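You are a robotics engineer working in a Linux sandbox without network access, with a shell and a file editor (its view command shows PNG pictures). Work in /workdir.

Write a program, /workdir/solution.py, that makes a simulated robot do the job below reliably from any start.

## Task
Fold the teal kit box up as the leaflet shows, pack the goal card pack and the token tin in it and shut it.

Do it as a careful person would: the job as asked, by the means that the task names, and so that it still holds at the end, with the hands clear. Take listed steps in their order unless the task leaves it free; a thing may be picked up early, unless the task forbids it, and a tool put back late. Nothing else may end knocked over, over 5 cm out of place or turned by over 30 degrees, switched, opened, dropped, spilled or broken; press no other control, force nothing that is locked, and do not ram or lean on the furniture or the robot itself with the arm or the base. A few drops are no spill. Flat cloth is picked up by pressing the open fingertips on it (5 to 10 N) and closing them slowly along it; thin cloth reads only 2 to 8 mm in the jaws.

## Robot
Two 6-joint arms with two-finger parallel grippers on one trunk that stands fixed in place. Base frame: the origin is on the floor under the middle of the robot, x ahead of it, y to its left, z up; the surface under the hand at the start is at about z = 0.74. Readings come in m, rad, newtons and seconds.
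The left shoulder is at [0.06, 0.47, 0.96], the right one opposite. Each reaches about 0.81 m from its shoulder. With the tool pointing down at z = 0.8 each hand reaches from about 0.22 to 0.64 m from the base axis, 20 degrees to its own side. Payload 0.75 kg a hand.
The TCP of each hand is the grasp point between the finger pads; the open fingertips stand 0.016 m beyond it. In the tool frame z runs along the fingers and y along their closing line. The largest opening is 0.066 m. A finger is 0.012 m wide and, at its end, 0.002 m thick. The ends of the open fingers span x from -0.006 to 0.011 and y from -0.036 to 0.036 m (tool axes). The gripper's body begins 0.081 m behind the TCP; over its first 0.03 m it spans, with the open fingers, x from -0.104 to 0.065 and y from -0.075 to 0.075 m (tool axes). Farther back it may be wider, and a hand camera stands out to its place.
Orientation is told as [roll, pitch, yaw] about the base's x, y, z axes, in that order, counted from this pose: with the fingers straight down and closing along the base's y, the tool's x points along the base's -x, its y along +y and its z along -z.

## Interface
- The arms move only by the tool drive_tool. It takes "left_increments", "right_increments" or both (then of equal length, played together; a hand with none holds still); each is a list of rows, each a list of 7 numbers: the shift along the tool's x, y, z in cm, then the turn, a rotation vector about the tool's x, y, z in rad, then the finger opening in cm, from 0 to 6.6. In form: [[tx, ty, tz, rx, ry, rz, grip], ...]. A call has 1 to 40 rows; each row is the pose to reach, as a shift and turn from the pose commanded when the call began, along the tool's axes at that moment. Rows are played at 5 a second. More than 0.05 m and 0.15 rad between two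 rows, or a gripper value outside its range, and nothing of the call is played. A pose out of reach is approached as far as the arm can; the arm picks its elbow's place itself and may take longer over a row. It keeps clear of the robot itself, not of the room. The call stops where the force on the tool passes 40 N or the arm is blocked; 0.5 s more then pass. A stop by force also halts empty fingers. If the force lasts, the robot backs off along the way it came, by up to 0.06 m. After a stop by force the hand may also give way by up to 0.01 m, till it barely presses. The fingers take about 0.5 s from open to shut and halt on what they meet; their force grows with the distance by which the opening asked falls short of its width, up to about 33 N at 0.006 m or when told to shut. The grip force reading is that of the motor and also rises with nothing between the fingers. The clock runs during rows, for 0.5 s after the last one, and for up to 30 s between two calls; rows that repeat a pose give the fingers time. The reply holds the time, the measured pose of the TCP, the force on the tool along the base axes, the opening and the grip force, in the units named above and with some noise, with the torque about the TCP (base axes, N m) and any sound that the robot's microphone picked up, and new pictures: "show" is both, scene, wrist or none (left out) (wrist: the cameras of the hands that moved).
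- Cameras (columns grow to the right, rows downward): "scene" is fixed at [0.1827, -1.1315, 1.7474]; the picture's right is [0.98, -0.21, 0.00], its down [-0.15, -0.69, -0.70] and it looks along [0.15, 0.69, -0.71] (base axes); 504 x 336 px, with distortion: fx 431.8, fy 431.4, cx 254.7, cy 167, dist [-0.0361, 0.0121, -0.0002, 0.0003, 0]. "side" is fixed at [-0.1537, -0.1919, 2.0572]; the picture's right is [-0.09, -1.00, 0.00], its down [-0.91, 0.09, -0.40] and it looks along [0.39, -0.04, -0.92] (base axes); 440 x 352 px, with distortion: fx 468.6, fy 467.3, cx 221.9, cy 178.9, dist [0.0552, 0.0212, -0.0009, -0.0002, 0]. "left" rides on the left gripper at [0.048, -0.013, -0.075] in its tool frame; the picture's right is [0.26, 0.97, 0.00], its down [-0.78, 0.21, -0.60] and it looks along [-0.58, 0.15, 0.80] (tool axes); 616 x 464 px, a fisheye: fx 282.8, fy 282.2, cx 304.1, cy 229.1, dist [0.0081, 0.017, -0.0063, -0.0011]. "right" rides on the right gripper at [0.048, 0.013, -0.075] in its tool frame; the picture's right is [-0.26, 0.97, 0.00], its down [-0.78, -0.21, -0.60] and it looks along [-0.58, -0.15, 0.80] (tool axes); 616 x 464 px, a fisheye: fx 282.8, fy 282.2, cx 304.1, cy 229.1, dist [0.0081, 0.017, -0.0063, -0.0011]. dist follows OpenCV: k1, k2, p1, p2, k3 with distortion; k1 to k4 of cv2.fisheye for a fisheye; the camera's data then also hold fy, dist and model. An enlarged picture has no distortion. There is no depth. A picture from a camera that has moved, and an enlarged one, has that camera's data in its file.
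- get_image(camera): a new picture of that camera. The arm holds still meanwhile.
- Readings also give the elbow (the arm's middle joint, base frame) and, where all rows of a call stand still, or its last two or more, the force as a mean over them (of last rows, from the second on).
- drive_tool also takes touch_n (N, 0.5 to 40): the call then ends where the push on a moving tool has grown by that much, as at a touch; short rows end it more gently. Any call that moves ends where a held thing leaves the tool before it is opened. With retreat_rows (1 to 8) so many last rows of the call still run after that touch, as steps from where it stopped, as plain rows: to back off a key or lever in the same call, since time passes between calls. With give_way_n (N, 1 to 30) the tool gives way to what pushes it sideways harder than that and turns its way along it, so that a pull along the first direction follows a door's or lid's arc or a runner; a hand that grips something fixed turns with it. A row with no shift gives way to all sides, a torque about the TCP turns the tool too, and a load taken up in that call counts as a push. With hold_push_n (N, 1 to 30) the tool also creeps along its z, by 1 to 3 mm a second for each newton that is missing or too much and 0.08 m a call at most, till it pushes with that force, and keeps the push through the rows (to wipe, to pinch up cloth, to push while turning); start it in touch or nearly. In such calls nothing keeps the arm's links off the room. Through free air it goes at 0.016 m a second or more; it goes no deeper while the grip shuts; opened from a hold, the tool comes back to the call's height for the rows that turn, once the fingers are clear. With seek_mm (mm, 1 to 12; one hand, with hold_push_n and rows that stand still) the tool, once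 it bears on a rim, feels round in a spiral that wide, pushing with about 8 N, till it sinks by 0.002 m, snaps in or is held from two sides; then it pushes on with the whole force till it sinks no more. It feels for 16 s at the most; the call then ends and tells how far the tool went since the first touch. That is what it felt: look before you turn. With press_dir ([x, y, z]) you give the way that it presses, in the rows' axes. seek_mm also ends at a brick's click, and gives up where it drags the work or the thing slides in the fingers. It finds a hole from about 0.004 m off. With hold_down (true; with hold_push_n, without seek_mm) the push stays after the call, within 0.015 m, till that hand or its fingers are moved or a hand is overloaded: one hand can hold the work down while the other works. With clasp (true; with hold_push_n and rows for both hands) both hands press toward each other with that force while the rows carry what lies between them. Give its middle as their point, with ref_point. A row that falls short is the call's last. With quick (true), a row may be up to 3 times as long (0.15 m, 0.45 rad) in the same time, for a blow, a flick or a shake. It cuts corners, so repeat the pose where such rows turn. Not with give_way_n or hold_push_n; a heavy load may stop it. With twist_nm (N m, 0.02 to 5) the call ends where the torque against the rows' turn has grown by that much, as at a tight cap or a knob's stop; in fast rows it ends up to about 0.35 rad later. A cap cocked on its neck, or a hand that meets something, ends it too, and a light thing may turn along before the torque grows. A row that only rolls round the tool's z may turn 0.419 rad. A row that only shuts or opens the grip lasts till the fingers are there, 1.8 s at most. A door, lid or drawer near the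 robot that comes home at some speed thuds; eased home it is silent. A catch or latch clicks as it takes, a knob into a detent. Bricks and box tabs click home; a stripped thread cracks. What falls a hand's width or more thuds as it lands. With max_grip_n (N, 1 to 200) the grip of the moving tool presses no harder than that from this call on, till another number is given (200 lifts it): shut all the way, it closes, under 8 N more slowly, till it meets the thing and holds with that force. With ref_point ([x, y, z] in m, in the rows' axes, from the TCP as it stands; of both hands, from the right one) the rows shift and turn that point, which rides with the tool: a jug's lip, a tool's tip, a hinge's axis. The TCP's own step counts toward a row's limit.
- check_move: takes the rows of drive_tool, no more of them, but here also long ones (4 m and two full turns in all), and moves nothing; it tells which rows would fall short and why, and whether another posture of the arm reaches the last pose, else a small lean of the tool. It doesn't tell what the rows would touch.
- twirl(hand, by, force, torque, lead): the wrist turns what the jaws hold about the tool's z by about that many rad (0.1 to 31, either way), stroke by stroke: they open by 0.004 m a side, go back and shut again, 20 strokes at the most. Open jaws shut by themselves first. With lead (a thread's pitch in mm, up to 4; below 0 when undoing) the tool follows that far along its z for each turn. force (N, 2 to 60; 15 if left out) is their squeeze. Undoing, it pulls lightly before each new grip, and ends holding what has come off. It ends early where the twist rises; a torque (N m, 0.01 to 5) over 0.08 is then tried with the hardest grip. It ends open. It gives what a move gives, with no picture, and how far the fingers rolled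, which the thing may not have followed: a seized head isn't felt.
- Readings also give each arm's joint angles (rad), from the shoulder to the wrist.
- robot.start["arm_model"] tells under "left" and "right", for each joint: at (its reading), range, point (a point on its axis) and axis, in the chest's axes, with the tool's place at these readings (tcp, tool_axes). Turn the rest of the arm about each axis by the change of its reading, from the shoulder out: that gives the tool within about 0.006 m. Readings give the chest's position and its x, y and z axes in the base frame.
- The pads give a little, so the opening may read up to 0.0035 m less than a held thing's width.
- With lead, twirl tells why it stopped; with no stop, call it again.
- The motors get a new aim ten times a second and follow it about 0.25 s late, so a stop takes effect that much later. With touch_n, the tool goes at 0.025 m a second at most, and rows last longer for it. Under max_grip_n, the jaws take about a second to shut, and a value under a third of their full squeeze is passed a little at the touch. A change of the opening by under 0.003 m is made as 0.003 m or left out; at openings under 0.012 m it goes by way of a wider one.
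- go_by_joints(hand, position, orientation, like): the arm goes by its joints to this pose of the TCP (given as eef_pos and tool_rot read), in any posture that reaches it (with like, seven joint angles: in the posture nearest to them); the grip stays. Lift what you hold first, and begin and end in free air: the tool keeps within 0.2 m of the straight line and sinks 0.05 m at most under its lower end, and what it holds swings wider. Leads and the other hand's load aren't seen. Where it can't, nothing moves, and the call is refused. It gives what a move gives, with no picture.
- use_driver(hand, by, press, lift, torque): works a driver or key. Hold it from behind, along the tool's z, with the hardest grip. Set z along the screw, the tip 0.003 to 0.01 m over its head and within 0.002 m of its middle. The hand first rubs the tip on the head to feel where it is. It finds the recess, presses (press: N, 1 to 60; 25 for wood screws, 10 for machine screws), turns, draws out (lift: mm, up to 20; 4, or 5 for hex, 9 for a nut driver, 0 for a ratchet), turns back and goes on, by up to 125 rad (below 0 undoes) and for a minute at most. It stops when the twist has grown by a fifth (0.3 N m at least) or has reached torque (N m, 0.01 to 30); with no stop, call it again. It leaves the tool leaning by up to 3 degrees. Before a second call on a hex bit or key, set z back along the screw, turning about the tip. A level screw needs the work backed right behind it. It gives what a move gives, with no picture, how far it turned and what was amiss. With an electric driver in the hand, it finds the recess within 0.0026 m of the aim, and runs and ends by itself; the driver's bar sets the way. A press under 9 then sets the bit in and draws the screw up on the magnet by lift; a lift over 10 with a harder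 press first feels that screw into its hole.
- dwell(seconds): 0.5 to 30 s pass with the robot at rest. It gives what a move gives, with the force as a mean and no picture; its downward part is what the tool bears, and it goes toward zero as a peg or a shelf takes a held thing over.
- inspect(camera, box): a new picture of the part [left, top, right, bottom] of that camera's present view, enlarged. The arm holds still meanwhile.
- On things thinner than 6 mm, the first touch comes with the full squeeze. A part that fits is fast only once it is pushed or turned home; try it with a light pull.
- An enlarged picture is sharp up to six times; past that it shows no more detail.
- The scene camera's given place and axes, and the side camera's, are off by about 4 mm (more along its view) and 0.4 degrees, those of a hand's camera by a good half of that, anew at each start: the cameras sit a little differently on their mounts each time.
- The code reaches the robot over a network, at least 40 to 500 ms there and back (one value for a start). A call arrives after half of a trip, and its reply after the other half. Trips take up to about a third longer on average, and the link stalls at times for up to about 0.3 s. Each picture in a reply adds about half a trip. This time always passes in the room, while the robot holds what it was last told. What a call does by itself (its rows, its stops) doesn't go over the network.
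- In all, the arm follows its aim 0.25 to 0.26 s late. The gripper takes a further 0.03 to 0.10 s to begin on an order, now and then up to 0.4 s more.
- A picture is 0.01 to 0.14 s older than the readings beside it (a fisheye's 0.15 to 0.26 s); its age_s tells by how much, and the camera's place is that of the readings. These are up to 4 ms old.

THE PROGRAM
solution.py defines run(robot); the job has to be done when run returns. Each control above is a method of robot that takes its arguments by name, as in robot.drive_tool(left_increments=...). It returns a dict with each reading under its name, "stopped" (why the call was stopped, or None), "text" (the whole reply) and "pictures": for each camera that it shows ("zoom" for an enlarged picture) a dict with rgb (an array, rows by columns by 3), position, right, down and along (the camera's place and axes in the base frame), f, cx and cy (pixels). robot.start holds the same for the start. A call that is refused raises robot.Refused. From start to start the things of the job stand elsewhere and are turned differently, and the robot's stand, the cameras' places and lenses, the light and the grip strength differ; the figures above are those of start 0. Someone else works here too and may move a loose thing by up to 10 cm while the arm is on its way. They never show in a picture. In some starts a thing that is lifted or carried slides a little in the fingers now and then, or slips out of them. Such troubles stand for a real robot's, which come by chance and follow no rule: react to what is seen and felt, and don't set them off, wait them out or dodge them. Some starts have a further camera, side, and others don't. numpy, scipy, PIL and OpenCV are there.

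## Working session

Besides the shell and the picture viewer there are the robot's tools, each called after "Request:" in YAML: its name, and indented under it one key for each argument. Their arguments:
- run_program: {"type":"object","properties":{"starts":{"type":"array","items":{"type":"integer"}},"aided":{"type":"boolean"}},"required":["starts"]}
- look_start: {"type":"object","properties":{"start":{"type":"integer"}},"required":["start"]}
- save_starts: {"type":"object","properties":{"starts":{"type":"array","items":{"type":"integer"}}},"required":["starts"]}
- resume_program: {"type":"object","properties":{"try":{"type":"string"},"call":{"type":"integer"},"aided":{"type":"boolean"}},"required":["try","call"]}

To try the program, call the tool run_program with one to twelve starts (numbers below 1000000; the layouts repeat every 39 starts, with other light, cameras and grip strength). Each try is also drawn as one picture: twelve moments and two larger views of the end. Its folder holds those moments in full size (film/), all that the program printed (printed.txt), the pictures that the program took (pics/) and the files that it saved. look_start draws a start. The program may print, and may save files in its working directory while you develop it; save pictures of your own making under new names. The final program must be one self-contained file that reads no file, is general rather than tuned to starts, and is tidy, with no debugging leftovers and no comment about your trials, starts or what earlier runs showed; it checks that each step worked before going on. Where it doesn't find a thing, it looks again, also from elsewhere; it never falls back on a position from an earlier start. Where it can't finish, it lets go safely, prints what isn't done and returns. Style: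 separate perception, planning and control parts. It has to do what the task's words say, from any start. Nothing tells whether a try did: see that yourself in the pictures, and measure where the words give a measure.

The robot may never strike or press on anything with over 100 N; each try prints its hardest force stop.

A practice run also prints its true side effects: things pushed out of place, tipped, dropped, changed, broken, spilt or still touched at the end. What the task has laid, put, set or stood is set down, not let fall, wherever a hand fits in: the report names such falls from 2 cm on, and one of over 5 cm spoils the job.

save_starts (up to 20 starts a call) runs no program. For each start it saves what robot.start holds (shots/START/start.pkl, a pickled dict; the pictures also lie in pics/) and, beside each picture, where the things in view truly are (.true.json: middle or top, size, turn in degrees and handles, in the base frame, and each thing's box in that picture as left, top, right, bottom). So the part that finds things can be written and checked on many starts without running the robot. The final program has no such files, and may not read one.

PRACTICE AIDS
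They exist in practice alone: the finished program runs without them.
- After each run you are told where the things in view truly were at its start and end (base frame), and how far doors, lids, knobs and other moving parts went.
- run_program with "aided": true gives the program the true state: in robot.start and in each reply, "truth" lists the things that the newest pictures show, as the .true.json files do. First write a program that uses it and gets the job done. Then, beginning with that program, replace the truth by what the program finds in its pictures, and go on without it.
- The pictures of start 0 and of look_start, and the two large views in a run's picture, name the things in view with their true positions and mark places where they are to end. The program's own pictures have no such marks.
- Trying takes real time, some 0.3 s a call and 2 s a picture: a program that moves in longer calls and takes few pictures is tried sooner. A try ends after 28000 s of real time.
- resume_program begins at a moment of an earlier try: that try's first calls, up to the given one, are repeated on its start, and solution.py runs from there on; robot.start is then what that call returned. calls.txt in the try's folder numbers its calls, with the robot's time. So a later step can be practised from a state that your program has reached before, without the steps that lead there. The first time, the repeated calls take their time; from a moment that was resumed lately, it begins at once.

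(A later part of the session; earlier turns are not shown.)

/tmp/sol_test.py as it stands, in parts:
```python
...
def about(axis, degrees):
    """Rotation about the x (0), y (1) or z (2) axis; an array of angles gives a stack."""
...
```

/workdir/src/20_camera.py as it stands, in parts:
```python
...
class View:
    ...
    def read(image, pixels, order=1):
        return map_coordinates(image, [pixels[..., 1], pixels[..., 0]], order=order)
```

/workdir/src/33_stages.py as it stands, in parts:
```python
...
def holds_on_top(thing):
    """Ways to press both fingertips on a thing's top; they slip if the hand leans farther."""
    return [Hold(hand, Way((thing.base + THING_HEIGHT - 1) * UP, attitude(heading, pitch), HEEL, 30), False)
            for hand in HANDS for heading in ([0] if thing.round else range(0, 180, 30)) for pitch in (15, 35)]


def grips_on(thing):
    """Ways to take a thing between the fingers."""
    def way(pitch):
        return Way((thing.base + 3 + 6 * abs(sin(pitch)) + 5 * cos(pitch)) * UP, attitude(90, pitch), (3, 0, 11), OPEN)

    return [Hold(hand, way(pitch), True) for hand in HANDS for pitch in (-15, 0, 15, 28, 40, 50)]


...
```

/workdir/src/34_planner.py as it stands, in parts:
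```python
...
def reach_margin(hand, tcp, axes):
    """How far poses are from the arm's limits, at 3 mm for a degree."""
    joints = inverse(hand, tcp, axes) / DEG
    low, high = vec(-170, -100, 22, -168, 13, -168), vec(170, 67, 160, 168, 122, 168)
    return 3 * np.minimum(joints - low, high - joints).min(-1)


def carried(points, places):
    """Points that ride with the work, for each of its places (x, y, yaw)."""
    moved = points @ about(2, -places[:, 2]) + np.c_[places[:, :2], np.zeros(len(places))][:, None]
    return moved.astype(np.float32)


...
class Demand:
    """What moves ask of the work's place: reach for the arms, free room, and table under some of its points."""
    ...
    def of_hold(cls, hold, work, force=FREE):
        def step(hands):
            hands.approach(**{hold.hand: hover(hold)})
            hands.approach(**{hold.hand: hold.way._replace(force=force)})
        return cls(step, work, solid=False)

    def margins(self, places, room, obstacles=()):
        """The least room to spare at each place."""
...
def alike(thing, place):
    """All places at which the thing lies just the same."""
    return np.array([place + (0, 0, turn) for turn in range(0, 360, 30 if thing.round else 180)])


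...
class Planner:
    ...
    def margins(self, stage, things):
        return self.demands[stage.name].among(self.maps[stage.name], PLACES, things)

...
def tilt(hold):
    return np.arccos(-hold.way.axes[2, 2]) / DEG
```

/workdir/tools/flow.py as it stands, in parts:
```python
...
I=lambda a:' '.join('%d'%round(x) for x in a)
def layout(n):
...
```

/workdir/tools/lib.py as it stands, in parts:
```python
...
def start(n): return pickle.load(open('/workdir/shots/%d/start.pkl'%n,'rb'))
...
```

```bash
cd /workdir && cat tools/flow.py && cat src/60_job.py
```

```text
"""planner flow with ideal execution"""
exec(open('/workdir/tools/lib.py').read()); exec(open('/workdir/tools/fake.py').read())
import os
I=lambda a:' '.join('%d'%round(x) for x in a)
def layout(n):
    if n<20: return room0(n),Box(place_of(truth0(n)['teal kit box'])),things0(n)
    u=np.random.default_rng(n).uniform
    while 1:
        f,e=u(580,740),u(130,350); b=Box((f+u(-380,-288),e+u(-385,-188),u(-41,41)))
        if b.place[0]>245 and -180<b.place[1]<125: break
    R=Room(f,e,f-212,e-482)
    while 1:
        th=[t.moved((f+u(-175,-65),e+u(-372,-80),u(-180,180))) for t in(PACK,TIN)]
        if min(t.distance(b.footprint()).min() for t in th)>8 and th[0].distance(th[1].outline()).min()>35: return R,b,th
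for n in map(int,sys.argv[1:]):
    J=Job(Fake(n if n<20 else 0)); J.room,J.box,th=layout(n); P=J.planner=Planner(J.room); J.things={t.name:t for t in th}; out=[]; t0=time.time(); rng=np.random.default_rng(n)
    def slide_box(place,options=None):
        holds,place=P.box_move(options or holds_on_box(J.box),J.box,place,J.loose_things())
        sw=carried(J.box.moved((0,0,0)).outline()[::2],between_places(J.box.place,place,10)[1:]); d=min([99]+[t.distance(sw).min() for t in J.loose_things()]); dr=J.room.clearance(sw).min()+12
        m=min(Demand.of_hold(h,J.box,dragging(J.box,h,place)).margins(between_places(J.box.place,place,20),J.room,J.loose_things()).min() for h in holds)
        if os.environ.get('H') and m<0:
            for h in holds:
                D=Demand.of_hold(h,J.box,dragging(J.box,h,place)); pa=between_places(J.box.place,place,30); tn=about(2,pa[:,2])[:,None]
                print(' ',I(J.box.place),'>',I(place),h.hand,I(h.way.at),h.way.axes[:,2].round(1),'reach',I(np.min([reach_margin(k,carried(t,pa),tn@a).min(1) for k,(t,a) in D.poses.items()],0)),'| body',I(body_clearance(carried(D.commanded,pa)).min(1)),'| room',I(J.room.clearance(carried(D.cloud,pa)).min(1)),'| th',I(D.among(np.full(len(pa),50.),pa,J.loose_things())))
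        out.append('>'+('(sw%d)'%d if d<3 else '')+('(RM%d)'%dr if dr<8 else '')+('(h%d)'%m if m<2 else '')); b=J.box.moved(place+rng.normal(0,1,3)*(2,2,.7)); J.things.update({t.name:t.riding(J.box,b) for t in J.things.values() if J.packed(t)}); J.box=b; return True
    def shift_thing(x):
        m=P.on_the_way(x.thing,x.hold,Demand.of_hold(x.hold,x.thing),x.place,J.box,J.others(x.thing)); out.append('[%s%s%s%s%s]'%(x.thing.name[0],x.hold.hand[0],'P'*(not x.hold.grips)+'%d'%tilt(x.hold),'m%d'%m if m<3 else '','' if x.base else ' '+I(x.place[:2]/10))); J.things[x.thing.name]=x.thing.moved(x.place,x.base)
    _st=shift_thing
    def shift_thing(x):
        D=Demand.of_hold(x.hold,x.thing); path=P.route(x.thing.place,x.place,J.box,J.others(x.thing))[::2,:3]
        if os.environ.get('V') and x.base: print(' box',I(J.box.place),x.thing.name[0],I(x.thing.place),'own',I(J.box.to_own(x.thing.origin)[:2]),'>',I(x.place),'z',x.hold.way.axes[:,2].round(2),'\n   room',I(D.margins(path,J.room)),'| walls',I(D.among(np.full(len(path),50.),path,[Walls(J.box,50)])),'| thing',I(J.room.clearance(carried(x.thing.moved((0,0,0)).outline(),path)).min(1)))
        _st(x)
    J.slide_box,J.shift_thing=slide_box,shift_thing
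    try:
        for i,st in enumerate(STAGES):
            if st.goals:
                J.prepare(STAGES[i:]); m=P.margin(st,J.box.place,J.loose_things())
                out.append(' %d%s'%(i,':m%d'%m if m<8 else '')); J.box=st.expected(J.box)
            else: out.append(' pack'); J.pack(STAGES[i:])
    except Trouble as e: out.append('FAIL '+str(e))
    print(n,I(J.room[:2]),''.join(out),'%.0fs'%(time.time()-t0),flush=True)
# ======================================================================================
# The job
# ======================================================================================

class Job:
    """Keeps what is known of the scene and works through the stages, looking after each."""

    def __init__(self, robot):
        self.calibrations = {hand: Calibration(hand, robot.start) for hand in HANDS}
        self.hands = Hands(robot, self.calibrations, self.check_box)
        self.box, self.room, self.planner = Box(), None, None
        self.things = {thing.name: thing for thing in (PACK, TIN)}
        self.finished, self.doubted = 0, None

    def attempt(self, action, *arguments):
        """Run an action; if it goes wrong, get the hands clear. Tells whether it ran through."""
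        try:
            action(*arguments)
            return True
        except Trouble as trouble:
            print(f"Trying again: {trouble}")
            self.hands.back_off()
            return False

    # ---- looking

    def photograph(self, *viewpoints):
        """Take a picture with each hand from each pair of waypoints."""
        pictures = []
        for ways in viewpoints:
            self.hands.work = GROUND
            if not any(self.attempt(partial(self.hands.travel, rest=2, show="wrist", **ways)) for _ in range(ATTEMPTS)):
                raise Trouble("the hands can't get to where they look from")
            pictures += [(hand, self.hands.reply["pictures"][hand]) for hand in ways]
        return pictures

    def views(self, pictures):
        return [View(picture, self.calibrations[hand]) for hand, picture in pictures]

    def survey(self):
        """Find the blank, calibrate the arms on it, and find the room and the things."""
        for hand in HANDS:
            self.hands.reset(hand)
        for aside_by in (0, 0, 120, -120):
            middle = Box((340, aside_by, 0))
            pictures = self.photograph(lookouts(middle))
            self.box = locate_box(self.views(pictures), middle, 240, 90)
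            pictures += self.photograph(*[lookouts(self.box, shift, angles) for shift, angles in SURVEY])
            self.box, agreeing = calibrate(pictures, self.calibrations, self.box)
            self.hands.recalibrated()
            if agreeing > 0.75:
                break
            for calibration in self.calibrations.values():
                calibration.errors = np.zeros_like(calibration.errors)
            self.hands.recalibrated()
        else:
            raise Trouble("the flat box isn't seen clearly")
        for hand, calibration in self.calibrations.items():
            calibration.wood = wood_colour(self.views(pair for pair in pictures if pair[0] == hand), self.box)
        views = self.views(pictures)
        self.room = find_room(views, self.box)
        self.find_things(views, list(self.things))

    def look(self, guess, loose=()):
        """Measure the box again, and the things as far as they are in view. Returns the views."""
        before, riding = self.box, [thing for thing in self.things.values() if self.packed(thing)]
        for outward in (0, 0, 60, 120):
            views = self.views(self.photograph(nodding(guess, -9, outward), nodding(guess, 9, outward)))
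            self.box = track_box(views, guess, loose)
            if teal_share(views, self.box) < 0.65:
                guess = locate_box(views, guess, 240, 90)
            elif length(self.box.place[:2] - guess.place[:2]) > 70:
                guess = self.box
            else:
                break
        else:
            raise Trouble("the box isn't found")
        self.things.update({thing.name: thing.riding(before, self.box) for thing in riding})
        if not self.box.shut():
            for name, thing in self.things.items():
                self.things[name] = find_thing(views, thing, self.box, self.room) or thing
        return views

    def confirm(self, work, seen_in_place):
        """Break off if something isn't seen in its place, unless a look has just found it there after such a doubt."""
        doubted, self.doubted = self.doubted, None
        if not seen_in_place and (doubted is None or length(doubted - work.place[:2]) > 10):
            self.doubted = work.place[:2]
            raise Trouble(f"the {work.name} may have moved")

    def check_box(self, pictures):
        """Make sure from close above that the box is still in its place."""
        views = self.views(pictures)
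        found = locate_box(views, self.box, 108, 14, 2)
        self.confirm(self.box, length(found.place[:2] - self.box.place[:2]) < 15
                     or teal_share(views, found) < teal_share(views, self.box) + 0.1)

    def find_things(self, views, names):
        """Find things, if need be from more and more places; at last a thing that is partly in glare will do."""
        for name in names:
            search = [(*viewpoint, least) for least in (0.55, 0.35) for viewpoint in SEARCH]
            found = find_thing(views, self.things[name], self.box, self.room)
            while not found:
                if not search:
                    raise Trouble(f"the {name} isn't found")
                pitch, outward, least = search.pop(0)
                views = views[-2:] + self.views(self.photograph(nodding(self.box, pitch, outward)))
                found = find_thing(views, self.things[name], self.box, self.room, least=least)
            self.things[name] = found

    def packed(self, thing):
        u, v = np.abs(self.box.to_own(thing.outline())).max(0)[:2]
        return self.box.rolled() and u < 74 and v < 58

    def loose_things(self):
        return [thing for thing in self.things.values() if not self.packed(thing)]

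    def others(self, thing):
        return [other for other in self.things.values() if other.name != thing.name]

    # ---- shifting the box and the things

    def hovering(self, work, holds):
        """Waypoints for the hands above their holds; an idle hand keeps out of the way."""
        self.hands.work = work
        return {hand: aside(self.box, hand, work) for hand in HANDS} | {hold.hand: hover(hold) for hold in holds}

    def slide_box(self, place, options):
        """Slide the box toward a place by the best of some sets of holds. Tells whether the move ran through."""
        holds, place = self.planner.box_move(options, self.box, place, self.loose_things())

        def action():
            self.hands.approach(**self.hovering(self.box, holds))
            if holds[0].grips:
                tow(self.hands, holds[0], place)
            else:
                slide(self.hands, holds, place)

        before, ran = self.box, self.attempt(action)
        self.look(self.box.moved(place) if ran else self.box)
        self.planner.learn(holds, before, self.box, place, ran)
        return ran

    def straighten_sides(self):
        """Pinch the sides upright: where they lean out, their ears stick up and block the inner wall."""
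        for s, name in SIDE_NAME.items():
            pinches = pinches_on_side(s, (0, 25, -25), (0, 14, 26))
            for _ in range(ATTEMPTS - 1):
                if self.slide_box(self.box.place.copy(), pinches) and self.box[name + " side"] > 73:
                    break

    def shift_thing(self, shift):
        """Carry out a planned shift, after a close look at the thing from above."""
        thing, hold = shift.thing, shift.hold

        def action():
            self.hands.travel(rest=2, show="wrist", **self.hovering(thing, [hold]))
            views = self.views([(hold.hand, self.hands.reply["pictures"][hold.hand])])
            seen = find_thing(views, thing, self.box, self.room, 30)
            in_place = seen and length(seen.place[:2] - thing.place[:2]) < 20
            self.confirm(thing, in_place)
            seen = seen if in_place else thing
            turn = 0 if thing.round else wrap(seen.place[2] - thing.place[2], 180)
            self.hands.work = seen = seen.moved((*seen.place[:2], thing.place[2] + turn))
            if hold.grips:
                route = self.planner.route(seen.place, shift.place, self.box, self.others(thing))
                transfer(self.hands, hold, route, shift.base)
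            else:
                slide(self.hands, [hold], shift.place)

        ran = self.attempt(action)
        self.find_things(self.look(self.box), [thing.name])
        self.planner.learn([hold], thing, self.things[thing.name], shift.place, ran)

    def make_room(self, stages):
        """Shift things and the box till the first of the stages can be done."""
        planner = self.planner
        for _ in range(2 * ATTEMPTS):
            things = self.loose_things()
            if planner.margin(stages[0], self.box.place, things) >= ENOUGH:
                return
            thing = planner.in_the_way(stages, self.box, things)
            shift = thing and planner.shift(thing, planner.parking(stages, self.box, thing), self.box,
                                            self.others(thing))
            if shift and shift.matters():
                self.shift_thing(shift)
                continue
            place = planner.station(stages, self.box, things)
            if planner.suits(stages[0], self.box.place, things) or (np.abs(place - self.box.place) < (4, 4, 2)).all():
                break
            self.slide_box(place, holds_on_box(self.box))
        if planner.margin(stages[0], self.box.place, self.loose_things()) <= HOPELESS:
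            raise Trouble(f"there is no room to {stages[0].name}")

    # ---- the stages

    def prepare(self, stages):
        """Make good the folds that the first of the stages needs, and get the box into place for it."""
        stage = stages[0]
        for earlier in STAGES:
            if earlier.hinge in stage.needs and self.box[stage.hinge] < 20 and not earlier.done(self.box, 3):
                self.fold([earlier, *stages])
        self.make_room(stages)
        if stage.step is lock_front and not self.box.rolled():
            self.straighten_sides()

    def fold(self, stages):
        """Do the first of the stages till it is seen to be done, bending further if it springs back too far."""
        stage, more, clicks = stages[0], 0, self.hands.clicks
        for tries in range(1, ATTEMPTS + 2):
            self.prepare(stages)
            self.hands.work = self.box
            ran = self.attempt(stage.act, self.hands, more)
            self.look(stage.expected(self.box), stage.goals)
            heard = self.hands.clicks >= clicks + stage.clicks
            if stage.done(self.box, 2 * max(tries - 2, 0)) and (heard or tries >= 3):
                return
            aim, angle = stage.goals[stage.hinge][1], self.box[stage.hinge]
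            if ran and angle > aim - 22:
                more += np.clip((aim - angle) / 0.7, 0, 20)
        raise Trouble(f"could not {stage.name}")

    def toward_berth(self, thing):
        """The next shift that packing a thing needs: into the box, to a spot where it is easier to take, or of
        what lies in its way in the box."""
        planner = self.planner
        target, gap = planner.berth(thing, self.box, self.others(thing))
        if gap < 3:
            thing, = self.others(thing)
            target, _ = planner.berth(thing, self.box, [])
        scene = target, self.box, self.others(thing)
        shift = planner.packing(thing, *scene)
        if not shift or shift.score < 0:
            nearer = planner.shift(thing, planner.staging(thing, *scene), *scene[1:])
            return nearer if nearer and nearer.matters() else shift
        return shift

    def pack(self, stages):
        for _ in range(5 * ATTEMPTS):
            if not self.loose_things():
                return
            self.make_room(stages)
            shift = next(filter(None, map(self.toward_berth, self.loose_things())), None)
            if not shift:
                break
            self.shift_thing(shift)
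        raise Trouble("could not pack the box")

    def work(self):
        if not self.planner:
            self.survey()
            self.planner = Planner(self.room)
        while self.finished < len(STAGES):
            stages = STAGES[self.finished:]
            (self.fold if stages[0].goals else self.pack)(stages)
            self.planner.failures.clear()
            self.finished += 1


def run(robot):
    job = Job(robot)
    try:
        job.work()
        print("The box is folded, packed and shut.")
    except (Trouble, robot.Refused) as trouble:
        print(f"Giving up: {trouble}. Not done: {', '.join(stage.name for stage in STAGES[job.finished:])}.")
        with suppress(Trouble, robot.Refused):
            job.hands.back_off()
```

```bash
cd /workdir && cat src/33_stages.py && cat src/00_head.py
```

```text
class Stage(namedtuple("Stage", "name step supports goals peak clicks needs", defaults=(None, 0, ()))):
    """A fold: its moves, the points of the box that need table under them, and (least, aim, most) for hinges.

    The first of the goals is the hinge that the step bends up to the peak angle, if it has one.
    Some folds are also heard to click home, and some need earlier folds to be still in place.
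    """

    @property
    def hinge(self):
        return next(iter(self.goals), None)

    def act(self, hands, more=0):
        if self.peak is None:
            return self.step(hands)
        return self.step(hands, peak=min(self.peak + more, 22.5 + 1.5 * self.goals[self.hinge][2], 185))

    def expected(self, box):
        return box.folded({hinge: aim for hinge, (_, aim, _) in self.goals.items()}).settled()

    def done(self, box, slack=0):
        """Whether the goals are met; bending a crease again can't make up for too much."""
        return all(least - slack <= box[hinge] and (self.peak or box[hinge] <= most + slack)
                   for hinge, (least, _, most) in self.goals.items())


PASSING = 172.0     # how far from the box's middle a hand passes the raised lid


def reach_in(hands):
    """Stands for packing when the box's place is chosen: both hands reach the floor, and one can pass the lid."""
    for u in (-38, 27):
        hands.approach(**{hand: Way((u, 0, 8), attitude(), TIP, OPEN) for hand in HANDS})
    for v in (20, 150):
        hands.approach(left=Way((PASSING, v, 60), attitude(-90), TIP, OPEN))


def make_stages():
    """The folds in the leaflet's order. Creases of the lid can only be bent while the back wall lies flat."""
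    floor, tipped = [(84, 80), (-84, 80)], [(0, 165), (80, 120), (-80, 120)]
    stages = [Stage("crease the lid", crease_lid, [(-55, 115), (0, 150)], {"lid": (17, 24, 45)}, 72)]
    for s, least in ((1, 80), (-1, 74)):
        side, step = SIDE_NAME[s] + " side", partial(fold_side, s=s)
        stages += [Stage(f"crease the {side}", step, tipped, {side: (30, 48, 98)}, 100),
                   Stage(f"raise the {side}", step, tipped, {side: (least, 82, 98)}, 158)]
    for f, goal, peak in ((1, (82, 88, 105), 165), (-1, (70, 81, 95), 155)):
        stages += [Stage(f"turn in the {name} {END_NAME[f]} ear", partial(fold_ear, s=s, f=f), [(40, 105), (-40, 105)],
                         {f"{name} {END_NAME[f]} ear": goal}, peak) for s, name in SIDE_NAME.items()]
    stages += [
        Stage("crease the inner wall", crease_inner_wall, tipped, {"inner wall": (35, 54, 130)}),
        Stage("lock the front wall", lock_front, tipped,
              {"front wall": (80, 89, 98), "inner wall": (70, 92, 125), "wall top": (55, 88, 110)},
              clicks=2, needs=FRONT_EARS)]
    stages += [Stage(f"turn in the {SIDE_NAME[s]} wing", partial(fold_wing, s=s), [(80, 235), (-80, 235)],
                     {SIDE_NAME[s] + " wing": (85, 91, 115)}, 172) for s in (-1, 1)]
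    return stages + [
        Stage("turn in the flap", fold_flap, [(70, 250), (-70, 250)], {"flap": (48, 60, 80)}, 113, needs=WINGS),
        Stage("raise the back wall", raise_back_wall, floor, {"back wall": (28, 43, 95)},
              needs=(*BACK_EARS, *WINGS, "flap")),
        Stage("pack the box", reach_in, floor, {}),
        Stage("shut the lid", shut_lid, floor, {"back wall": (80, 87, 98), "lid": (89, 94, 105)})]


STAGES = make_stages()


# ======================================================================================
# Planning: the hands' moves for shifting things
# ======================================================================================

GRIP_FORCE, DRAG_WEIGHT = 10.0, 17.0
HOVER = 75.0


class Hold(namedtuple("Hold", "hand way grips")):
    """How a hand takes something, in that thing's own frame: between the fingers, or pressing on it."""

    def kind(self, work):
        return work.name, self.hand, self.grips, *self.way.at[:2]


def fingertip(pitch):
    return TIP if pitch == 0 else HEEL if pitch > 0 else TOE


def pinches_on_side(s, offsets=(0,), leans=(0,)):
    """Ways to pinch a side, at offsets along it and with the wrist leant inward; that also sets it upright."""
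    return [[Hold(hand, Way(vec(s * FLOOR_U, v, 18), attitude(90 * f, pitch, -s * f * lean), TIP, 56), True)]
            for hand, f, pitch, v, lean in product(HANDS, (-1, 1), (-20, 0, 20), offsets, leans)]


def holds_on_box(box):
    """Ways to take the box: one hand pinches a side that stands, or else both press on the ends of flat walls."""
    def pressing(hand, v, postures):
        return [Hold(hand, Way(vec(u, v, 2), attitude(*angles), fingertip(angles[1]), SHUT), False)
                for u in (-72, 72) for angles in postures]

    holds = [hold for s, name in SIDE_NAME.items() if box[name + " side"] > 58 for hold in pinches_on_side(s)]
    back = pressing(LEFT, 93, [(-90, 22, 0), (-90, 35, 0), (0, 0, -15), (0, -15, -15), (0, 20, -15)])
    front = pressing(RIGHT, -93, [(90, 22, 0), (90, 35, 0), (0, 0, 20), (0, -15, 20), (0, 20, 20)])
    return holds or list(product(back, front))


def holds_on_top(thing):
    """Ways to press both fingertips on a thing's top; they slip if the hand leans farther."""
    return [Hold(hand, Way((thing.base + THING_HEIGHT - 1) * UP, attitude(heading, pitch), HEEL, 30), False)
            for hand in HANDS for heading in ([0] if thing.round else range(0, 180, 30)) for pitch in (15, 35)]


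def grips_on(thing):
    """Ways to take a thing between the fingers."""
    def way(pitch):
        return Way((thing.base + 3 + 6 * abs(sin(pitch)) + 5 * cos(pitch)) * UP, attitude(90, pitch), (3, 0, 11), OPEN)

    return [Hold(hand, way(pitch), True) for hand in HANDS for pitch in (-15, 0, 15, 28, 40, 50)]


def hover(hold):
    return hold.way._replace(at=hold.way.at + HOVER * UP - (*(HOVER / 2 * hold.way.axes[:2, 2]), 0), grip=OPEN)


def between_places(first, last, step=10.0):
    count = int(max(length(last[:2] - first[:2]), 1.5 * abs(last[2] - first[2])) / step) + 2
    return np.linspace(first, last, count)


def ridden(work, hold, place, **changes):
    """The waypoint that takes the held work to a place."""
    moved = work.moved(place)
    return Way(work.to_own(moved.to_base(hold.way.at)), work.axes.T @ moved.axes @ hold.way.axes, **changes)


def dragging(work, hold, place):
    """The force with which a hand that presses on the work takes it toward a place."""
    friction = 0.33 if isinstance(work, Box) else 0.22
    heading = capped((ridden(work, hold, place).at - hold.way.at) / 10, 1)
    return (not hold.grips) * DRAG_WEIGHT * (friction * heading - UP)


def slide(hands, holds, place):
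    """Press on the work, and slide it over the table to a place."""
    work = hands.work
    holds = {hold.hand: hold for hold in holds}
    pushes = {hand: dragging(work, hold, place) for hand, hold in holds.items()}
    ends = {hand: ridden(work, hold, place, force=pushes[hand]) for hand, hold in holds.items()}
    hands.move(**{hand: [Way(grip=hold.way.grip), Way(hold.way.at + 50 * UP, hold.way.axes),
                         *press_on(hold.way.at, DRAG_WEIGHT)] for hand, hold in holds.items()})
    hands.move(**{hand: [ridden(work, hold, p, force=pushes[hand]) for p in between_places(work.place, place)] + [Way()]
                  for hand, hold in holds.items()})
    for _ in range(3):
        if max(length((ends[hand].at - hands.tip(hand))[:2]) for hand in holds) > 4:
            pushes = {hand: pushes[hand] + capped(hands.missing(hand) * (1, 1, 0), 1.5) for hand in holds}
            hands.move(**{hand: [Way(force=pushes[hand], rows=2)] for hand in holds})
    hands.move(**{hand: [Way(force=-DRAG_WEIGHT * UP), *lift_off(ends[hand].at, HOVER)] for hand in holds})


def tow(hands, hold, place):
    """Pinch a side of the box and draw the box to a place."""
    work, hand, at = hands.work, hold.hand, hold.way.at
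    end, back = ridden(work, hold, place), -hold.way.axes[:, 2]
    hands.go(hand, Way(at + 50 * back, hold.way.axes, grip=hold.way.grip), Way(at + 30 * back, rows=2),
             Way(at, step=8), Way())
    if length(hands.tip(hand) - at) > 15:
        raise Trouble("the fingers don't get to the side of the box")
    hands.go(hand, Way(grip=SHUT, rows=5), max_grip_n=2 * GRIP_FORCE)
    ways = [ridden(work, hold, p) for p in between_places(work.place, place)]
    hands.go(hand, *[way._replace(at=way.at + 3 * UP) for way in ways], Way(), end, Way(grip=hold.way.grip, rows=5),
             Way(end.at - 40 * end.axes[:, 2], step=10), Way(end.at + HOVER * UP), max_grip_n=200)


def transfer(hands, hold, route, base):
    """Grip the work, carry it along a route of (x, y, yaw, height) and set it down on a surface at height base."""
    work, hand, at = hands.work, hold.hand, hold.way.at

    def carried_to(place, height, step, slack=0):
        way = ridden(work, hold, place, step=step)
        return way._replace(at=way.at + (height - work.base) * UP + slack)

    hands.go(hand, Way(at + 50 * UP, hold.way.axes), Way(at + 24 * UP, step=12, rows=3), Way(rows=2))
    hands.go(hand, Way(at + 0.8 * (hands.aim(hand) - hands.tip(hand)), step=6), Way(rows=2))
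    hands.go(hand, Way(grip=SHUT, rows=6), max_grip_n=GRIP_FORCE)
    if not -6 < hands.width(hand) - 2 * work.half[0] < 0.7:
        hands.go(hand, Way(grip=OPEN, rows=3), Way(at + HOVER * UP, step=12), max_grip_n=200)
        raise Trouble(f"the fingers haven't got the {work.name} alone")
    hands.holding = hand
    place = route[-1, :3]
    slack = hands.tip(hand) - at
    hands.go(hand, *[carried_to(row[:3], row[3], 14) for row in route], carried_to(place, route[-1, 3] - 6, 2),
             Way(rows=2))
    slack = work.axes.T @ work.moved(place).axes @ slack + 0.8 * (hands.aim(hand) - hands.tip(hand))
    hands.go(hand, carried_to(place, base + 8, 8, slack), carried_to(place, base - 2, 2, slack), Way(rows=2))
    hands.holding = None
    hands.go(hand, Way(grip=min(2 * work.half[0] + 9, OPEN), rows=4), carried_to(place, base + 25, 5, slack),
             carried_to(place, base + HOVER, 14), max_grip_n=200)
"""Fold the teal kit box, pack the card pack and the token tin in it, and shut it.

Lengths are in mm, angles in degrees (joint angles in rad), forces in N.
Box frame: the origin lies on the table under the middle of the box floor, v points
to the lid, u to the far side (to the right, seen from the box's front) and z up.
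"""
import re
from collections import Counter, namedtuple
from contextlib import suppress
from functools import partial
from itertools import product

import cv2
import numpy as np
from scipy.ndimage import map_coordinates
from scipy.optimize import least_squares
from scipy.spatial import cKDTree
from scipy.spatial.transform import Rotation

LEFT, RIGHT = "left", "right"
HANDS = (LEFT, RIGHT)
OTHER = {LEFT: RIGHT, RIGHT: LEFT}
DEG = np.pi / 180
TABLE = 740.0
ATTEMPTS = 4
UP = np.array([0.0, 0.0, 1.0])
TOOL_DOWN = np.diag([-1.0, 1.0, -1.0])


class Trouble(Exception):
    """A step did not work."""


class Stopped(Trouble):
    """The robot ended a move early."""


def vec(*values):
    return np.array(values, float)


def sin(degrees):
    return np.sin(degrees * DEG)


def cos(degrees):
    return np.cos(degrees * DEG)


def wrap(degrees, period=360):
    return (degrees + period / 2) % period - period / 2


def rotation(vector):
    return cv2.Rodrigues(np.array(vector, float))[0]


def rotation_vector(matrix):
    return Rotation.from_matrix(matrix).as_rotvec()


def about(axis, degrees):
    """Rotation about the x (0), y (1) or z (2) axis; an array of angles gives a stack."""
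    c, s = cos(np.asarray(degrees, float)), sin(np.asarray(degrees, float))
    i, j = (axis + 1) % 3, (axis + 2) % 3
    matrix = np.zeros(c.shape + (3, 3))
    matrix[..., axis, axis] = 1
    matrix[..., i, i] = matrix[..., j, j] = c
    matrix[..., j, i], matrix[..., i, j] = s, -s
    return matrix


def attitude(heading=0, pitch=0, roll=0):
    """Tool axes: pitch points the fingers along the heading, roll to its left."""
    return about(2, heading) @ about(0, roll) @ about(1, -pitch) @ TOOL_DOWN


def leaning(heading, by, toward):
    """Tool axes with the wrist leant by an angle toward a compass direction."""
    return rotation(vec(-sin(toward), cos(toward), 0) * by * DEG) @ attitude(heading)


def length(vectors):
    return np.linalg.norm(vectors, axis=-1)
```

```bash
cd /workdir && export OMP_NUM_THREADS=1; (python3 tools/flow.py 108 117 147 > /tmp/a.txt &  python3 tools/flow.py 158 170 > /tmp/b.txt; wait); cat /tmp/a.txt /tmp/b.txt; cat > /tmp/x.py <<'E'
exec(open('/workdir/tools/flow.py').read().split('for n in map')[0])
for n in (108,117,147,158,170):
    R,b,th=layout(n); print(n,I(R[:2]),'box',I(b.place),[(t.name,I(t.place)) for t in th])
for n in range(20):
    R,b,th=layout(n); print(n,I(R[:2]),'box',I(b.place),[(t.name[:4],I(t.place)) for t in th])
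E
python3 /tmp/x.py
```

```text
108 717 269 > 0 1 2> 3 4 5 6> 7> 8> 9>> 10> 11> 12 13 14 pack>[tl27]FAIL could not pack the box 11s
117 720 165 > 0> 1 2> 3 4> 5 6> 7 8> 9>> 10> 11> 12 13 14 pack>[gr0]FAIL could not pack the box 9s
147 738 302 > 0> 1 2> 3 4 5 6> 7> 8> 9>> 10> 11> 12 13 14 pack>[tl14]FAIL could not pack the box 12s
158 735 301 > 0> 1 2> 3 4 5> 6> 7> 8> 9>> 10> 11> 12 13 14 pack>[tl14]FAIL could not pack the box 13s
170 736 136 > 0 1 2>(h-3) 3 4 5> 6 7> 8 9>>> 10> 11> 12 13 14 pack>[tr27]FAIL could not pack the box 10s
108 717 269 box 348 -47 -21 [('goal card pack', '641 5 91'), ('token tin', '612 157 11')]
117 720 165 box 396 -149 1 [('goal card pack', '580 -207 137'), ('token tin', '644 40 59')]
147 738 302 box 417 25 23 [('goal card pack', '659 13 7'), ('token tin', '610 155 104')]
158 735 301 box 410 33 20 [('goal card pack', '668 31 176'), ('token tin', '576 180 8')]
170 736 136 box 361 -119 14 [('goal card pack', '656 25 -151'), ('token tin', '599 -104 -165')]
0 640 225 box 326 -105 -3 [('goal', '554 -119 -78'), ('toke', '527 25 -111')]
1 650 245 box 288 -27 -25 [('goal', '555 -123 -167'), ('toke', '516 104 133')]
2 645 225 box 320 34 -37 [('goal', '571 -126 -87'), ('toke', '547 -4 -156')]
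3 670 280 box 329 3 -13 [('goal', '513 -21 -144'), ('toke', '527 134 -116')]
4 600 280 box 291 11 30 [('goal', '482 -78 2'), ('toke', '456 125 -113')]
5 590 285 box 251 18 -11 [('goal', '485 -62 -56'), ('toke', '443 92 -137')]
6 705 210 box 328 -173 25 [('goal', '624 -110 -146'), ('toke', '584 71 -53')]
7 700 180 box 387 -99 33 [('goal', '629 -67 -169'), ('toke', '546 45 108')]
8 595 290 box 263 -8 6 [('goal', '476 -55 15'), ('toke', '463 113 23')]
9 595 345 box 279 116 17 [('goal', '518 20 -123'), ('toke', '437 200 -169')]
10 600 280 box 309 82 16 [('goal', '504 -24 -100'), ('toke', '524 87 121')]
11 690 220 box 345 -57 25 [('goal', '598 -99 -1'), ('toke', '567 51 -147')]
12 730 270 box 435 3 23 [('goal', '624 149 -155'), ('toke', '620 -99 -45')]
13 650 210 box 318 -37 -9 [('goal', '572 99 31'), ('toke', '529 -65 79')]
14 645 340 box 290 -21 -39 [('goal', '545 61 -17'), ('toke', '529 213 48')]
15 650 275 box 303 -32 12 [('goal', '526 -70 84'), ('toke', '477 193 107')]
16 595 335 box 263 -2 32 [('goal', '485 20 -40'), ('toke', '480 189 50')]
17 700 220 box 353 -72 -14 [('goal', '563 -149 -30'), ('toke', '609 -46 -105')]
18 700 140 box 330 -159 16 [('goal', '601 -222 -164'), ('toke', '567 -105 20')]
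19 645 335 box 282 93 2 [('goal', '522 83 146'), ('toke', '578 197 -95')]
```

```bash
cd /workdir && cat src/10_models.py | sed -n 1,330p
```

```text
# ======================================================================================
# Models: the box, the things to pack, the arms and the grippers
# ======================================================================================

CARD = 2.7
MID = CARD / 2
FLOOR_U, FLOOR_V, WALL, WALL_TOP = 84.0, 71.6, 43.1, 6.7
EAR_V, WING_U, LID_V, FLAP_V = 68.2, 79.6, 114.7, 247.6
SIDE_NAME = {1: "far", -1: "near"}
END_NAME = {1: "back", -1: "front"}

Panel = namedtuple("Panel", "parent hinge outward outline")


def make_panels():
    """The flat blank, parents first; outlines run counter-clockwise."""
    def mirrored(points):
        return [(-u, v) for u, v in points[::-1]]

    def both(points):
        return points + mirrored(points)

    panels = {
        "floor": Panel(None, None, None, both([(84, -71.6), (84, 71.6)])),
        "front wall": Panel("floor", (0, -71.6), (0, -1), both([(84, -114.7), (84, -71.6)])),
        "wall top": Panel("front wall", (0, -114.7), (0, -1), both([(81.5, -121.4), (81.5, -114.7)])),
        "inner wall": Panel("wall top", (0, -121.4), (0, -1), both(
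            [(28, -162), (30, -164.7), (61, -164.7), (63, -162), (78.5, -162), (81.5, -121.4)])),
        "back wall": Panel("floor", (0, 71.6), (0, 1), both([(84, 71.6), (84, 114.7)])),
        "lid": Panel("back wall", (0, 114.7), (0, 1), both([(79.7, 114.7), (79.7, 247.6)])),
        "flap": Panel("lid", (0, 247.6), (0, 1), both([(74.5, 247.6), (63, 282)])),
    }
    for s, name in SIDE_NAME.items():
        placed = list if s > 0 else mirrored
        side = name + " side"
        panels[side] = Panel("floor", (84 * s, 0), (s, 0), placed(
            [(84, -68.2), (127.2, -68.2), (127.2, 68.2), (84, 68.2)]))
        panels[name + " front ear"] = Panel(side, (0, -68.2), (0, -1), placed(
            [(86.8, -123.5), (115, -123.5), (125, -107), (125, -68.2), (86.8, -68.2)]))
        panels[name + " back ear"] = Panel(side, (0, 68.2), (0, 1), placed(
            [(86.8, 68.2), (125, 68.2), (125, 100), (115, 117.5), (86.8, 117.5)]))
        panels[name + " wing"] = Panel("lid", (79.6 * s, 0), (s, 0), placed(
            [(79.6, 120.5), (88, 123), (98, 131), (108, 144), (114.5, 158), (114.5, 227), (79.6, 240.5)]))
    return panels


PANELS = make_panels()
NAMES = list(PANELS)
HINGES = NAMES[1:]
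SIDES, FRONT_EARS, BACK_EARS, WINGS = (tuple(f"{name} {part}" for name in SIDE_NAME.values())
                                       for part in ("side", "front ear", "back ear", "wing"))


def chain(name):
    """The hinges between the floor and a panel."""
    return [] if name == "floor" else chain(PANELS[name].parent) + [name]


def hull_lines(outline):
    """Outward normals and offsets of an outline's convex hull."""
    hull = cv2.convexHull(np.array(outline, np.float32))[:, 0].astype(float)
    edge = np.roll(hull, -1, 0) - hull
    normal = np.c_[edge[:, 1], -edge[:, 0]] / length(edge)[:, None]
    return normal, (hull * normal).sum(1)


HULLS = [hull_lines(panel.outline) for panel in PANELS.values()]
CARRIES = np.array([[hinge in chain(name) for hinge in HINGES] for name in NAMES])


def outside_by(index, points):
    """How far points of a panel's plane lie outside its outline."""
    normal, offset = HULLS[index]
    return (points[..., :2] @ normal.T - offset).max(-1)


def crease_at(index, point):
    """The hinge on which a point of a panel's outline lies, or -1 on a cut edge."""
    for other, name in enumerate(NAMES):
        joined = PANELS[name].parent == NAMES[index] or PANELS[NAMES[index]].parent == name
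        if joined and outside_by(other, point) < 0.5:
            return max(index, other) - 1
    return -1


def sample_panels(edge_step=4.0, face_step=13.0):
    """Rows of (panel, u, v, du, dv, hinge) along the outlines and of (panel, u, v) on the faces."""
    edges, faces = [], []
    for index, panel in enumerate(PANELS.values()):
        outline = np.array(panel.outline, float)
        for a, b in zip(outline, np.roll(outline, -1, 0)):
            count = int(length(b - a) / edge_step)
            for i in range(count):
                point = a + (b - a) * (i + 0.5) / count
                edges.append((index, *point, *(b - a) / length(b - a), crease_at(index, point)))
        low, high = outline.min(0) + 3, outline.max(0) - 3
        grid = product(*(np.linspace(a, b, int((b - a) / face_step) + 2) for a, b in zip(low, high)))
        faces += [(index, *point) for point in grid if outside_by(index, np.array(point)) < -2.9]
    return np.array(edges), np.array(faces)


EDGE_SAMPLES, FACE_SAMPLES = sample_panels()


class Placed:
    """Something with a frame on the table, at a place (x, y, yaw)."""

    place = None

    @property
    def origin(self):
        return vec(*self.place[:2], TABLE)

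    @property
    def axes(self):
        return about(2, self.place[2])

    def to_base(self, points):
        return np.asarray(points, float) @ self.axes.T + self.origin

    def to_own(self, points):
        return (np.asarray(points, float) - self.origin) @ self.axes


class Box(Placed):
    """Place and hinge angles of the box."""

    name = "box"

    def __init__(self, state=()):
        self.state = np.zeros(3 + len(HINGES))
        self.state[:len(state)] = state
        self.place = self.state[:3]

    def __getitem__(self, hinge):
        return self.state[3 + HINGES.index(hinge)]

    def folded(self, angles):
        box = Box(self.state)
        for hinge, angle in angles.items():
            box.state[3 + HINGES.index(hinge)] = angle
        return box

    def moved(self, place):
        return Box(np.r_[place, self.state[3:]])

    def shifted(self, by):
        return self.moved((*self.to_base(by)[:2], self.place[2]))

    def rolled(self):
        """Whether the inner wall is down behind the front wall; nothing else keeps that upright."""
        return self["front wall"] > 75

    def shut(self):
        """Whether the lid is so far down that its flap is inside."""
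        return self.rolled() and self["back wall"] + self["lid"] > 165

    def held(self):
        """The angles of the hinges that a rolled front wall holds, and of those inside a shut box."""
        if not self.rolled():
            return {}
        held = dict.fromkeys(("front wall", *SIDES, *FRONT_EARS), 89) | {"wall top": 86, "inner wall": 94}
        if self.shut():
            held |= dict.fromkeys((*BACK_EARS, *WINGS), 92) | {"flap": 86}
        return held

    def settled(self):
        return self.folded(self.held())

    def outline(self):
        return self.points(EDGE_SAMPLES)

    def footprint(self):
        """Points of the table that lie under the box."""
        points = np.vstack([self.points(), self.outline()[::2]])
        return np.c_[points[:, :2], np.full(len(points), TABLE)]

    def frames(self):
        """For each panel, the turn and shift from the flat blank to the base frame."""
        frames = {"floor": (self.axes, self.origin)}
        for name, angle in zip(HINGES, self.state[3:]):
            parent, hinge, outward, _ = PANELS[name]
            turn, shift = frames[parent]
            fold = rotation(vec(outward[1], -outward[0], 0) * angle * DEG)
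            pivot = vec(*hinge, MID)
            frames[name] = turn @ fold, shift + turn @ (pivot - fold @ pivot)
        return tuple(map(np.array, zip(*frames.values())))

    def points(self, samples=FACE_SAMPLES):
        """Samples in the middle of the card, in the base frame."""
        turns, shifts = self.frames()
        index = samples[:, 0].astype(int)
        flat = np.c_[samples[:, 1:3], np.full(len(samples), MID)]
        return np.einsum("nij,nj->ni", turns[index], flat) + shifts[index]


THING_HEIGHT = 19.0
PLATE_EDGE, PLATE_HEIGHTS = 170.0, (50.0, 93.0)
TABLE_DEPTH = 490.0
LEAFLET_SLOPE, LEAFLET_HEIGHT = 0.73, 265.0


def outside(*gaps):
    """Distance from a region, given how far a point lies beyond each of its faces."""
    gaps = np.broadcast_arrays(*gaps)
    return np.sqrt(sum(np.maximum(gap, 0) ** 2 for gap in gaps)) + np.minimum(np.maximum.reduce(gaps), 0)


class Room(namedtuple("Room", "far end leaflet_foot leaflet_edge")):
    """The table's far edge (x) and left end (y), and the foot (x) and left edge (y) of the leaning leaflet."""

    def clearance(self, points):
        """How much room points in the base frame have to spare."""
        x, y, z = points[..., 0], points[..., 1], points[..., 2] - TABLE
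        plate = outside(x - PLATE_EDGE, z - PLATE_HEIGHTS[1], PLATE_HEIGHTS[0] - z) - 20
        wall = self.far - x - np.where(z < 160, 15, 30)
        slope = (self.leaflet_foot + LEAFLET_SLOPE * z - x) / np.hypot(1, LEAFLET_SLOPE)
        leaflet = outside(slope, y - self.leaflet_edge, z - LEAFLET_HEIGHT) - 8
        table = np.where(z < -4, y - self.end - 8, np.inf)
        return np.minimum(np.minimum(plate, wall), np.minimum(leaflet, table))

    def support(self, points):
        """How far points lie inside the table's outline."""
        return np.minimum(self.end - points[..., 1], points[..., 0] - (self.far - TABLE_DEPTH))


def body_clearance(points):
    """How much room commanded points have from the part of its body that the robot keeps its hands off."""
    return outside(points[..., 0] - PLATE_EDGE, points[..., 2] - TABLE - PLATE_HEIGHTS[1]) - 15


class Thing(Placed):
    """A flat thing with rounded corners, lying at some height; it is gripped across its own x axis."""

    def __init__(self, name, half, rounding, place=(0, 0, 0), base=0.0):
        self.name, self.half, self.rounding, self.place, self.base = name, vec(*half), rounding, vec(*place), base
        self.round = rounding == max(half)

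    def moved(self, place, base=None):
        return Thing(self.name, self.half, self.rounding, place, self.base if base is None else base)

    def riding(self, before, after):
        """The thing after the box that it lies in has moved."""
        x, y, _ = after.to_base(before.to_own(self.origin))
        return self.moved((x, y, self.place[2] + after.place[2] - before.place[2]))

    def distance(self, points):
        own = self.to_own(points)
        gaps = np.abs(own[..., :2]) - self.half + self.rounding
        return outside(outside(gaps[..., 0], gaps[..., 1]) - self.rounding, own[..., 2] - self.base - THING_HEIGHT)

    def rim(self, inset=0.0, count=48):
        """Points round the top face in its own frame."""
        angles = np.arange(count) * 360 / count
        rays = np.c_[cos(angles), sin(angles)]
        reach = self.half[0] - inset if self.round else 1 / np.abs(rays / (self.half - inset)).max(1)[:, None]
        return np.c_[rays * reach, np.full(count, self.base + THING_HEIGHT)]

    def outline(self):
        return self.to_base(np.vstack([self.rim(), self.rim() - THING_HEIGHT * UP]))


PACK = Thing("goal card pack", (28, 43), 0)
TIN = Thing("token tin", (27, 27), 27)


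UPPER_ARM, FOREARM, HAND_LENGTH = np.hypot(59.5, 300.0), 300.0, 199.8
ELBOW_OFFSET = np.arctan2(59.5, 300.0)
JOINT_RANGE = np.array([(-175, 175), (-104, 70), (2, 178), (-175, 175), (-105, 126), (-175, 175)]) * DEG
JOINT_AXES = ((2, -1), (1, 1), (1, 1), (2, -1), (1, 1), (2, -1))
LINKS = np.array([(0, 0, 0), (59.5, 0, 300), (0, 0, 200), (0, 0, 100), (0, 0, 105), (0, 0, 94.8)])
SHOULDER = {LEFT: vec(60, 470, 960), RIGHT: vec(60, -470, 960)}


def forward(hand, joints):
    """TCP, tool axes, and a point on and the direction of each joint's axis."""
    point, axes, pivots, directions = SHOULDER[hand], np.eye(3), [], []
    for (axis, sign), link, angle in zip(JOINT_AXES, LINKS, joints):
        pivots.append(point)
        directions.append(sign * axes[:, axis])
        axes = axes @ about(axis, sign * angle / DEG)
        point = point + axes @ link
    return point, axes, np.array(pivots), np.array(directions)


def inverse(hand, tcp, axes):
    """Joint angles (elbow up, wrist unflipped) for one pose or a stack of poses."""
    wrist = tcp - HAND_LENGTH * axes[..., 2] - SHOULDER[hand]
    out, height = np.hypot(wrist[..., 0], wrist[..., 1]), wrist[..., 2]
    bend = np.arccos(np.clip((out ** 2 + height ** 2 - UPPER_ARM ** 2 - FOREARM ** 2)
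                             / (2 * UPPER_ARM * FOREARM), -1, 1))
    waist = -np.arctan2(wrist[..., 1], wrist[..., 0])
    upper = np.arctan2(out, height) - np.arctan2(FOREARM * np.sin(bend), UPPER_ARM + FOREARM * np.cos(bend))
    rest = about(1, -(upper + bend) / DEG) @ about(2, waist / DEG) @ axes
    return np.stack([waist, upper - ELBOW_OFFSET, bend + ELBOW_OFFSET,
                     -np.arctan2(rest[..., 1, 2], rest[..., 0, 2]),
                     np.arccos(np.clip(rest[..., 2, 2], -1, 1)),
                     -np.arctan2(rest[..., 2, 1], -rest[..., 2, 0])], -1)


def tool_pose(reply, hand):
    """The TCP and the tool axes as a reply reads them."""
    axes = Rotation.from_euler("xyz", reply[hand + "_tool_rot"]).as_matrix() @ TOOL_DOWN
    return 1000 * np.array(reply[hand + "_eef_pos"]), axes
```

```bash
cd /workdir && export OMP_NUM_THREADS=1; cat > /tmp/x.py <<'E'
exec(open('/workdir/tools/flow.py').read().split('for n in map')[0])
print([np.round(np.array(j['range'])/DEG) for j in start(0)['arm_model']['left']['joints']] if 'joints' in start(0)['arm_model']['left'] else start(0)['arm_model']['left'])
for n in (108,117,147,158,170,7,6,12):
    R,b,th=layout(n)
    t=max(th,key=lambda t:t.place[0])
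    res=[]
    for hold in grips_on(t)+holds_on_top(t):
        D=Demand.of_hold(hold,t); pa=alike(t,t.place); tn=about(2,pa[:,2])[:,None]
        r=np.min([reach_margin(k,carried(tt,pa),tn@a).min(1) for k,(tt,a) in D.poses.items()],0)
        m=D.margins(pa,R)
        res.append((m.max(),r.max(),hold.hand,hold.grips,round(tilt(hold))))
    print(n,t.name,I(t.place),[(round(a),round(b),c[0],d,e) for a,b,c,d,e in sorted(res,reverse=True)[:4]])
E
python3 /tmp/x.py
```

```text
{'at': [0.9711, 0.60528, 0.0, 0.80076, 0.00052, 1.75214, 0.96587], 'range': [[-3.05433, 3.05433], [-1.81514, 1.22173], [0.0, 0.0], [0.03491, 3.10669], [-3.05433, 3.05433], [-1.8326, 2.19911], [-3.05433, 3.05433]], 'point': [[0.06, 0.47, -0.048], [0.06, 0.47, 0.0], [0.06, 0.47, 0.0], [0.184, 0.2887, 0.2128], [0.2953, 0.1258, 0.2456], [0.351, 0.0444, 0.262], [0.35, 0.0458, 0.1573]], 'axis': [[0.0, 0.0, -1.0], [0.8255, 0.5644, 0.0], [0.0, 0.0, 0.0], [0.8255, 0.5644, 0.0], [-0.5568, 0.8143, -0.164], [0.8255, 0.5643, -0.0004], [0.0098, -0.0135, 0.9999]], 'slides': [False, False, False, False, False, False, False], 'tcp': [0.3491, 0.0471, 0.0623], 'tool_axes': [[-1.0, 0.0044, 0.009], [0.0045, 0.9999, 0.0134], [-0.009, 0.0135, -0.9999]]}
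108 goal card pack 641 5 91 [(-33, -33, 'l', False, 15), (-33, -33, 'l', False, 15), (-33, -33, 'r', False, 15), (-33, -33, 'r', False, 15)]
117 token tin 644 40 59 [(1, 1, 'l', True, 50), (-16, -16, 'l', True, 40), (-33, -33, 'l', False, 15), (-33, -33, 'r', False, 15)]
147 goal card pack 659 13 7 [(-33, -33, 'l', False, 15), (-33, -33, 'l', False, 15), (-33, -33, 'l', False, 15), (-33, -33, 'l', False, 15)]
158 goal card pack 668 31 176 [(-33, -33, 'l', False, 15), (-33, -33, 'l', False, 15), (-33, -33, 'l', False, 15), (-33, -33, 'l', False, 15)]
170 goal card pack 656 25 -151 [(-33, -33, 'l', False, 15), (-33, -33, 'l', False, 15), (-33, -33, 'l', False, 15), (-33, -33, 'l', False, 15)]
7 goal card pack 629 -67 -169 [(0, 7, 'r', False, 35), (-7, -7, 'r', False, 35), (-33, -33, 'r', False, 15), (-33, -33, 'r', False, 15)]
6 goal card pack 624 -110 -146 [(17, 17, 'r', False, 35), (10, 30, 'r', False, 35), (7, 15, 'r', False, 35), (-33, -33, 'r', False, 15)]
12 goal card pack 624 149 -155 [(35, 35, 'l', False, 35), (35, 35, 'l', False, 35), (26, 26, 'l', True, 50), (26, 26, 'l', False, 35)]
```

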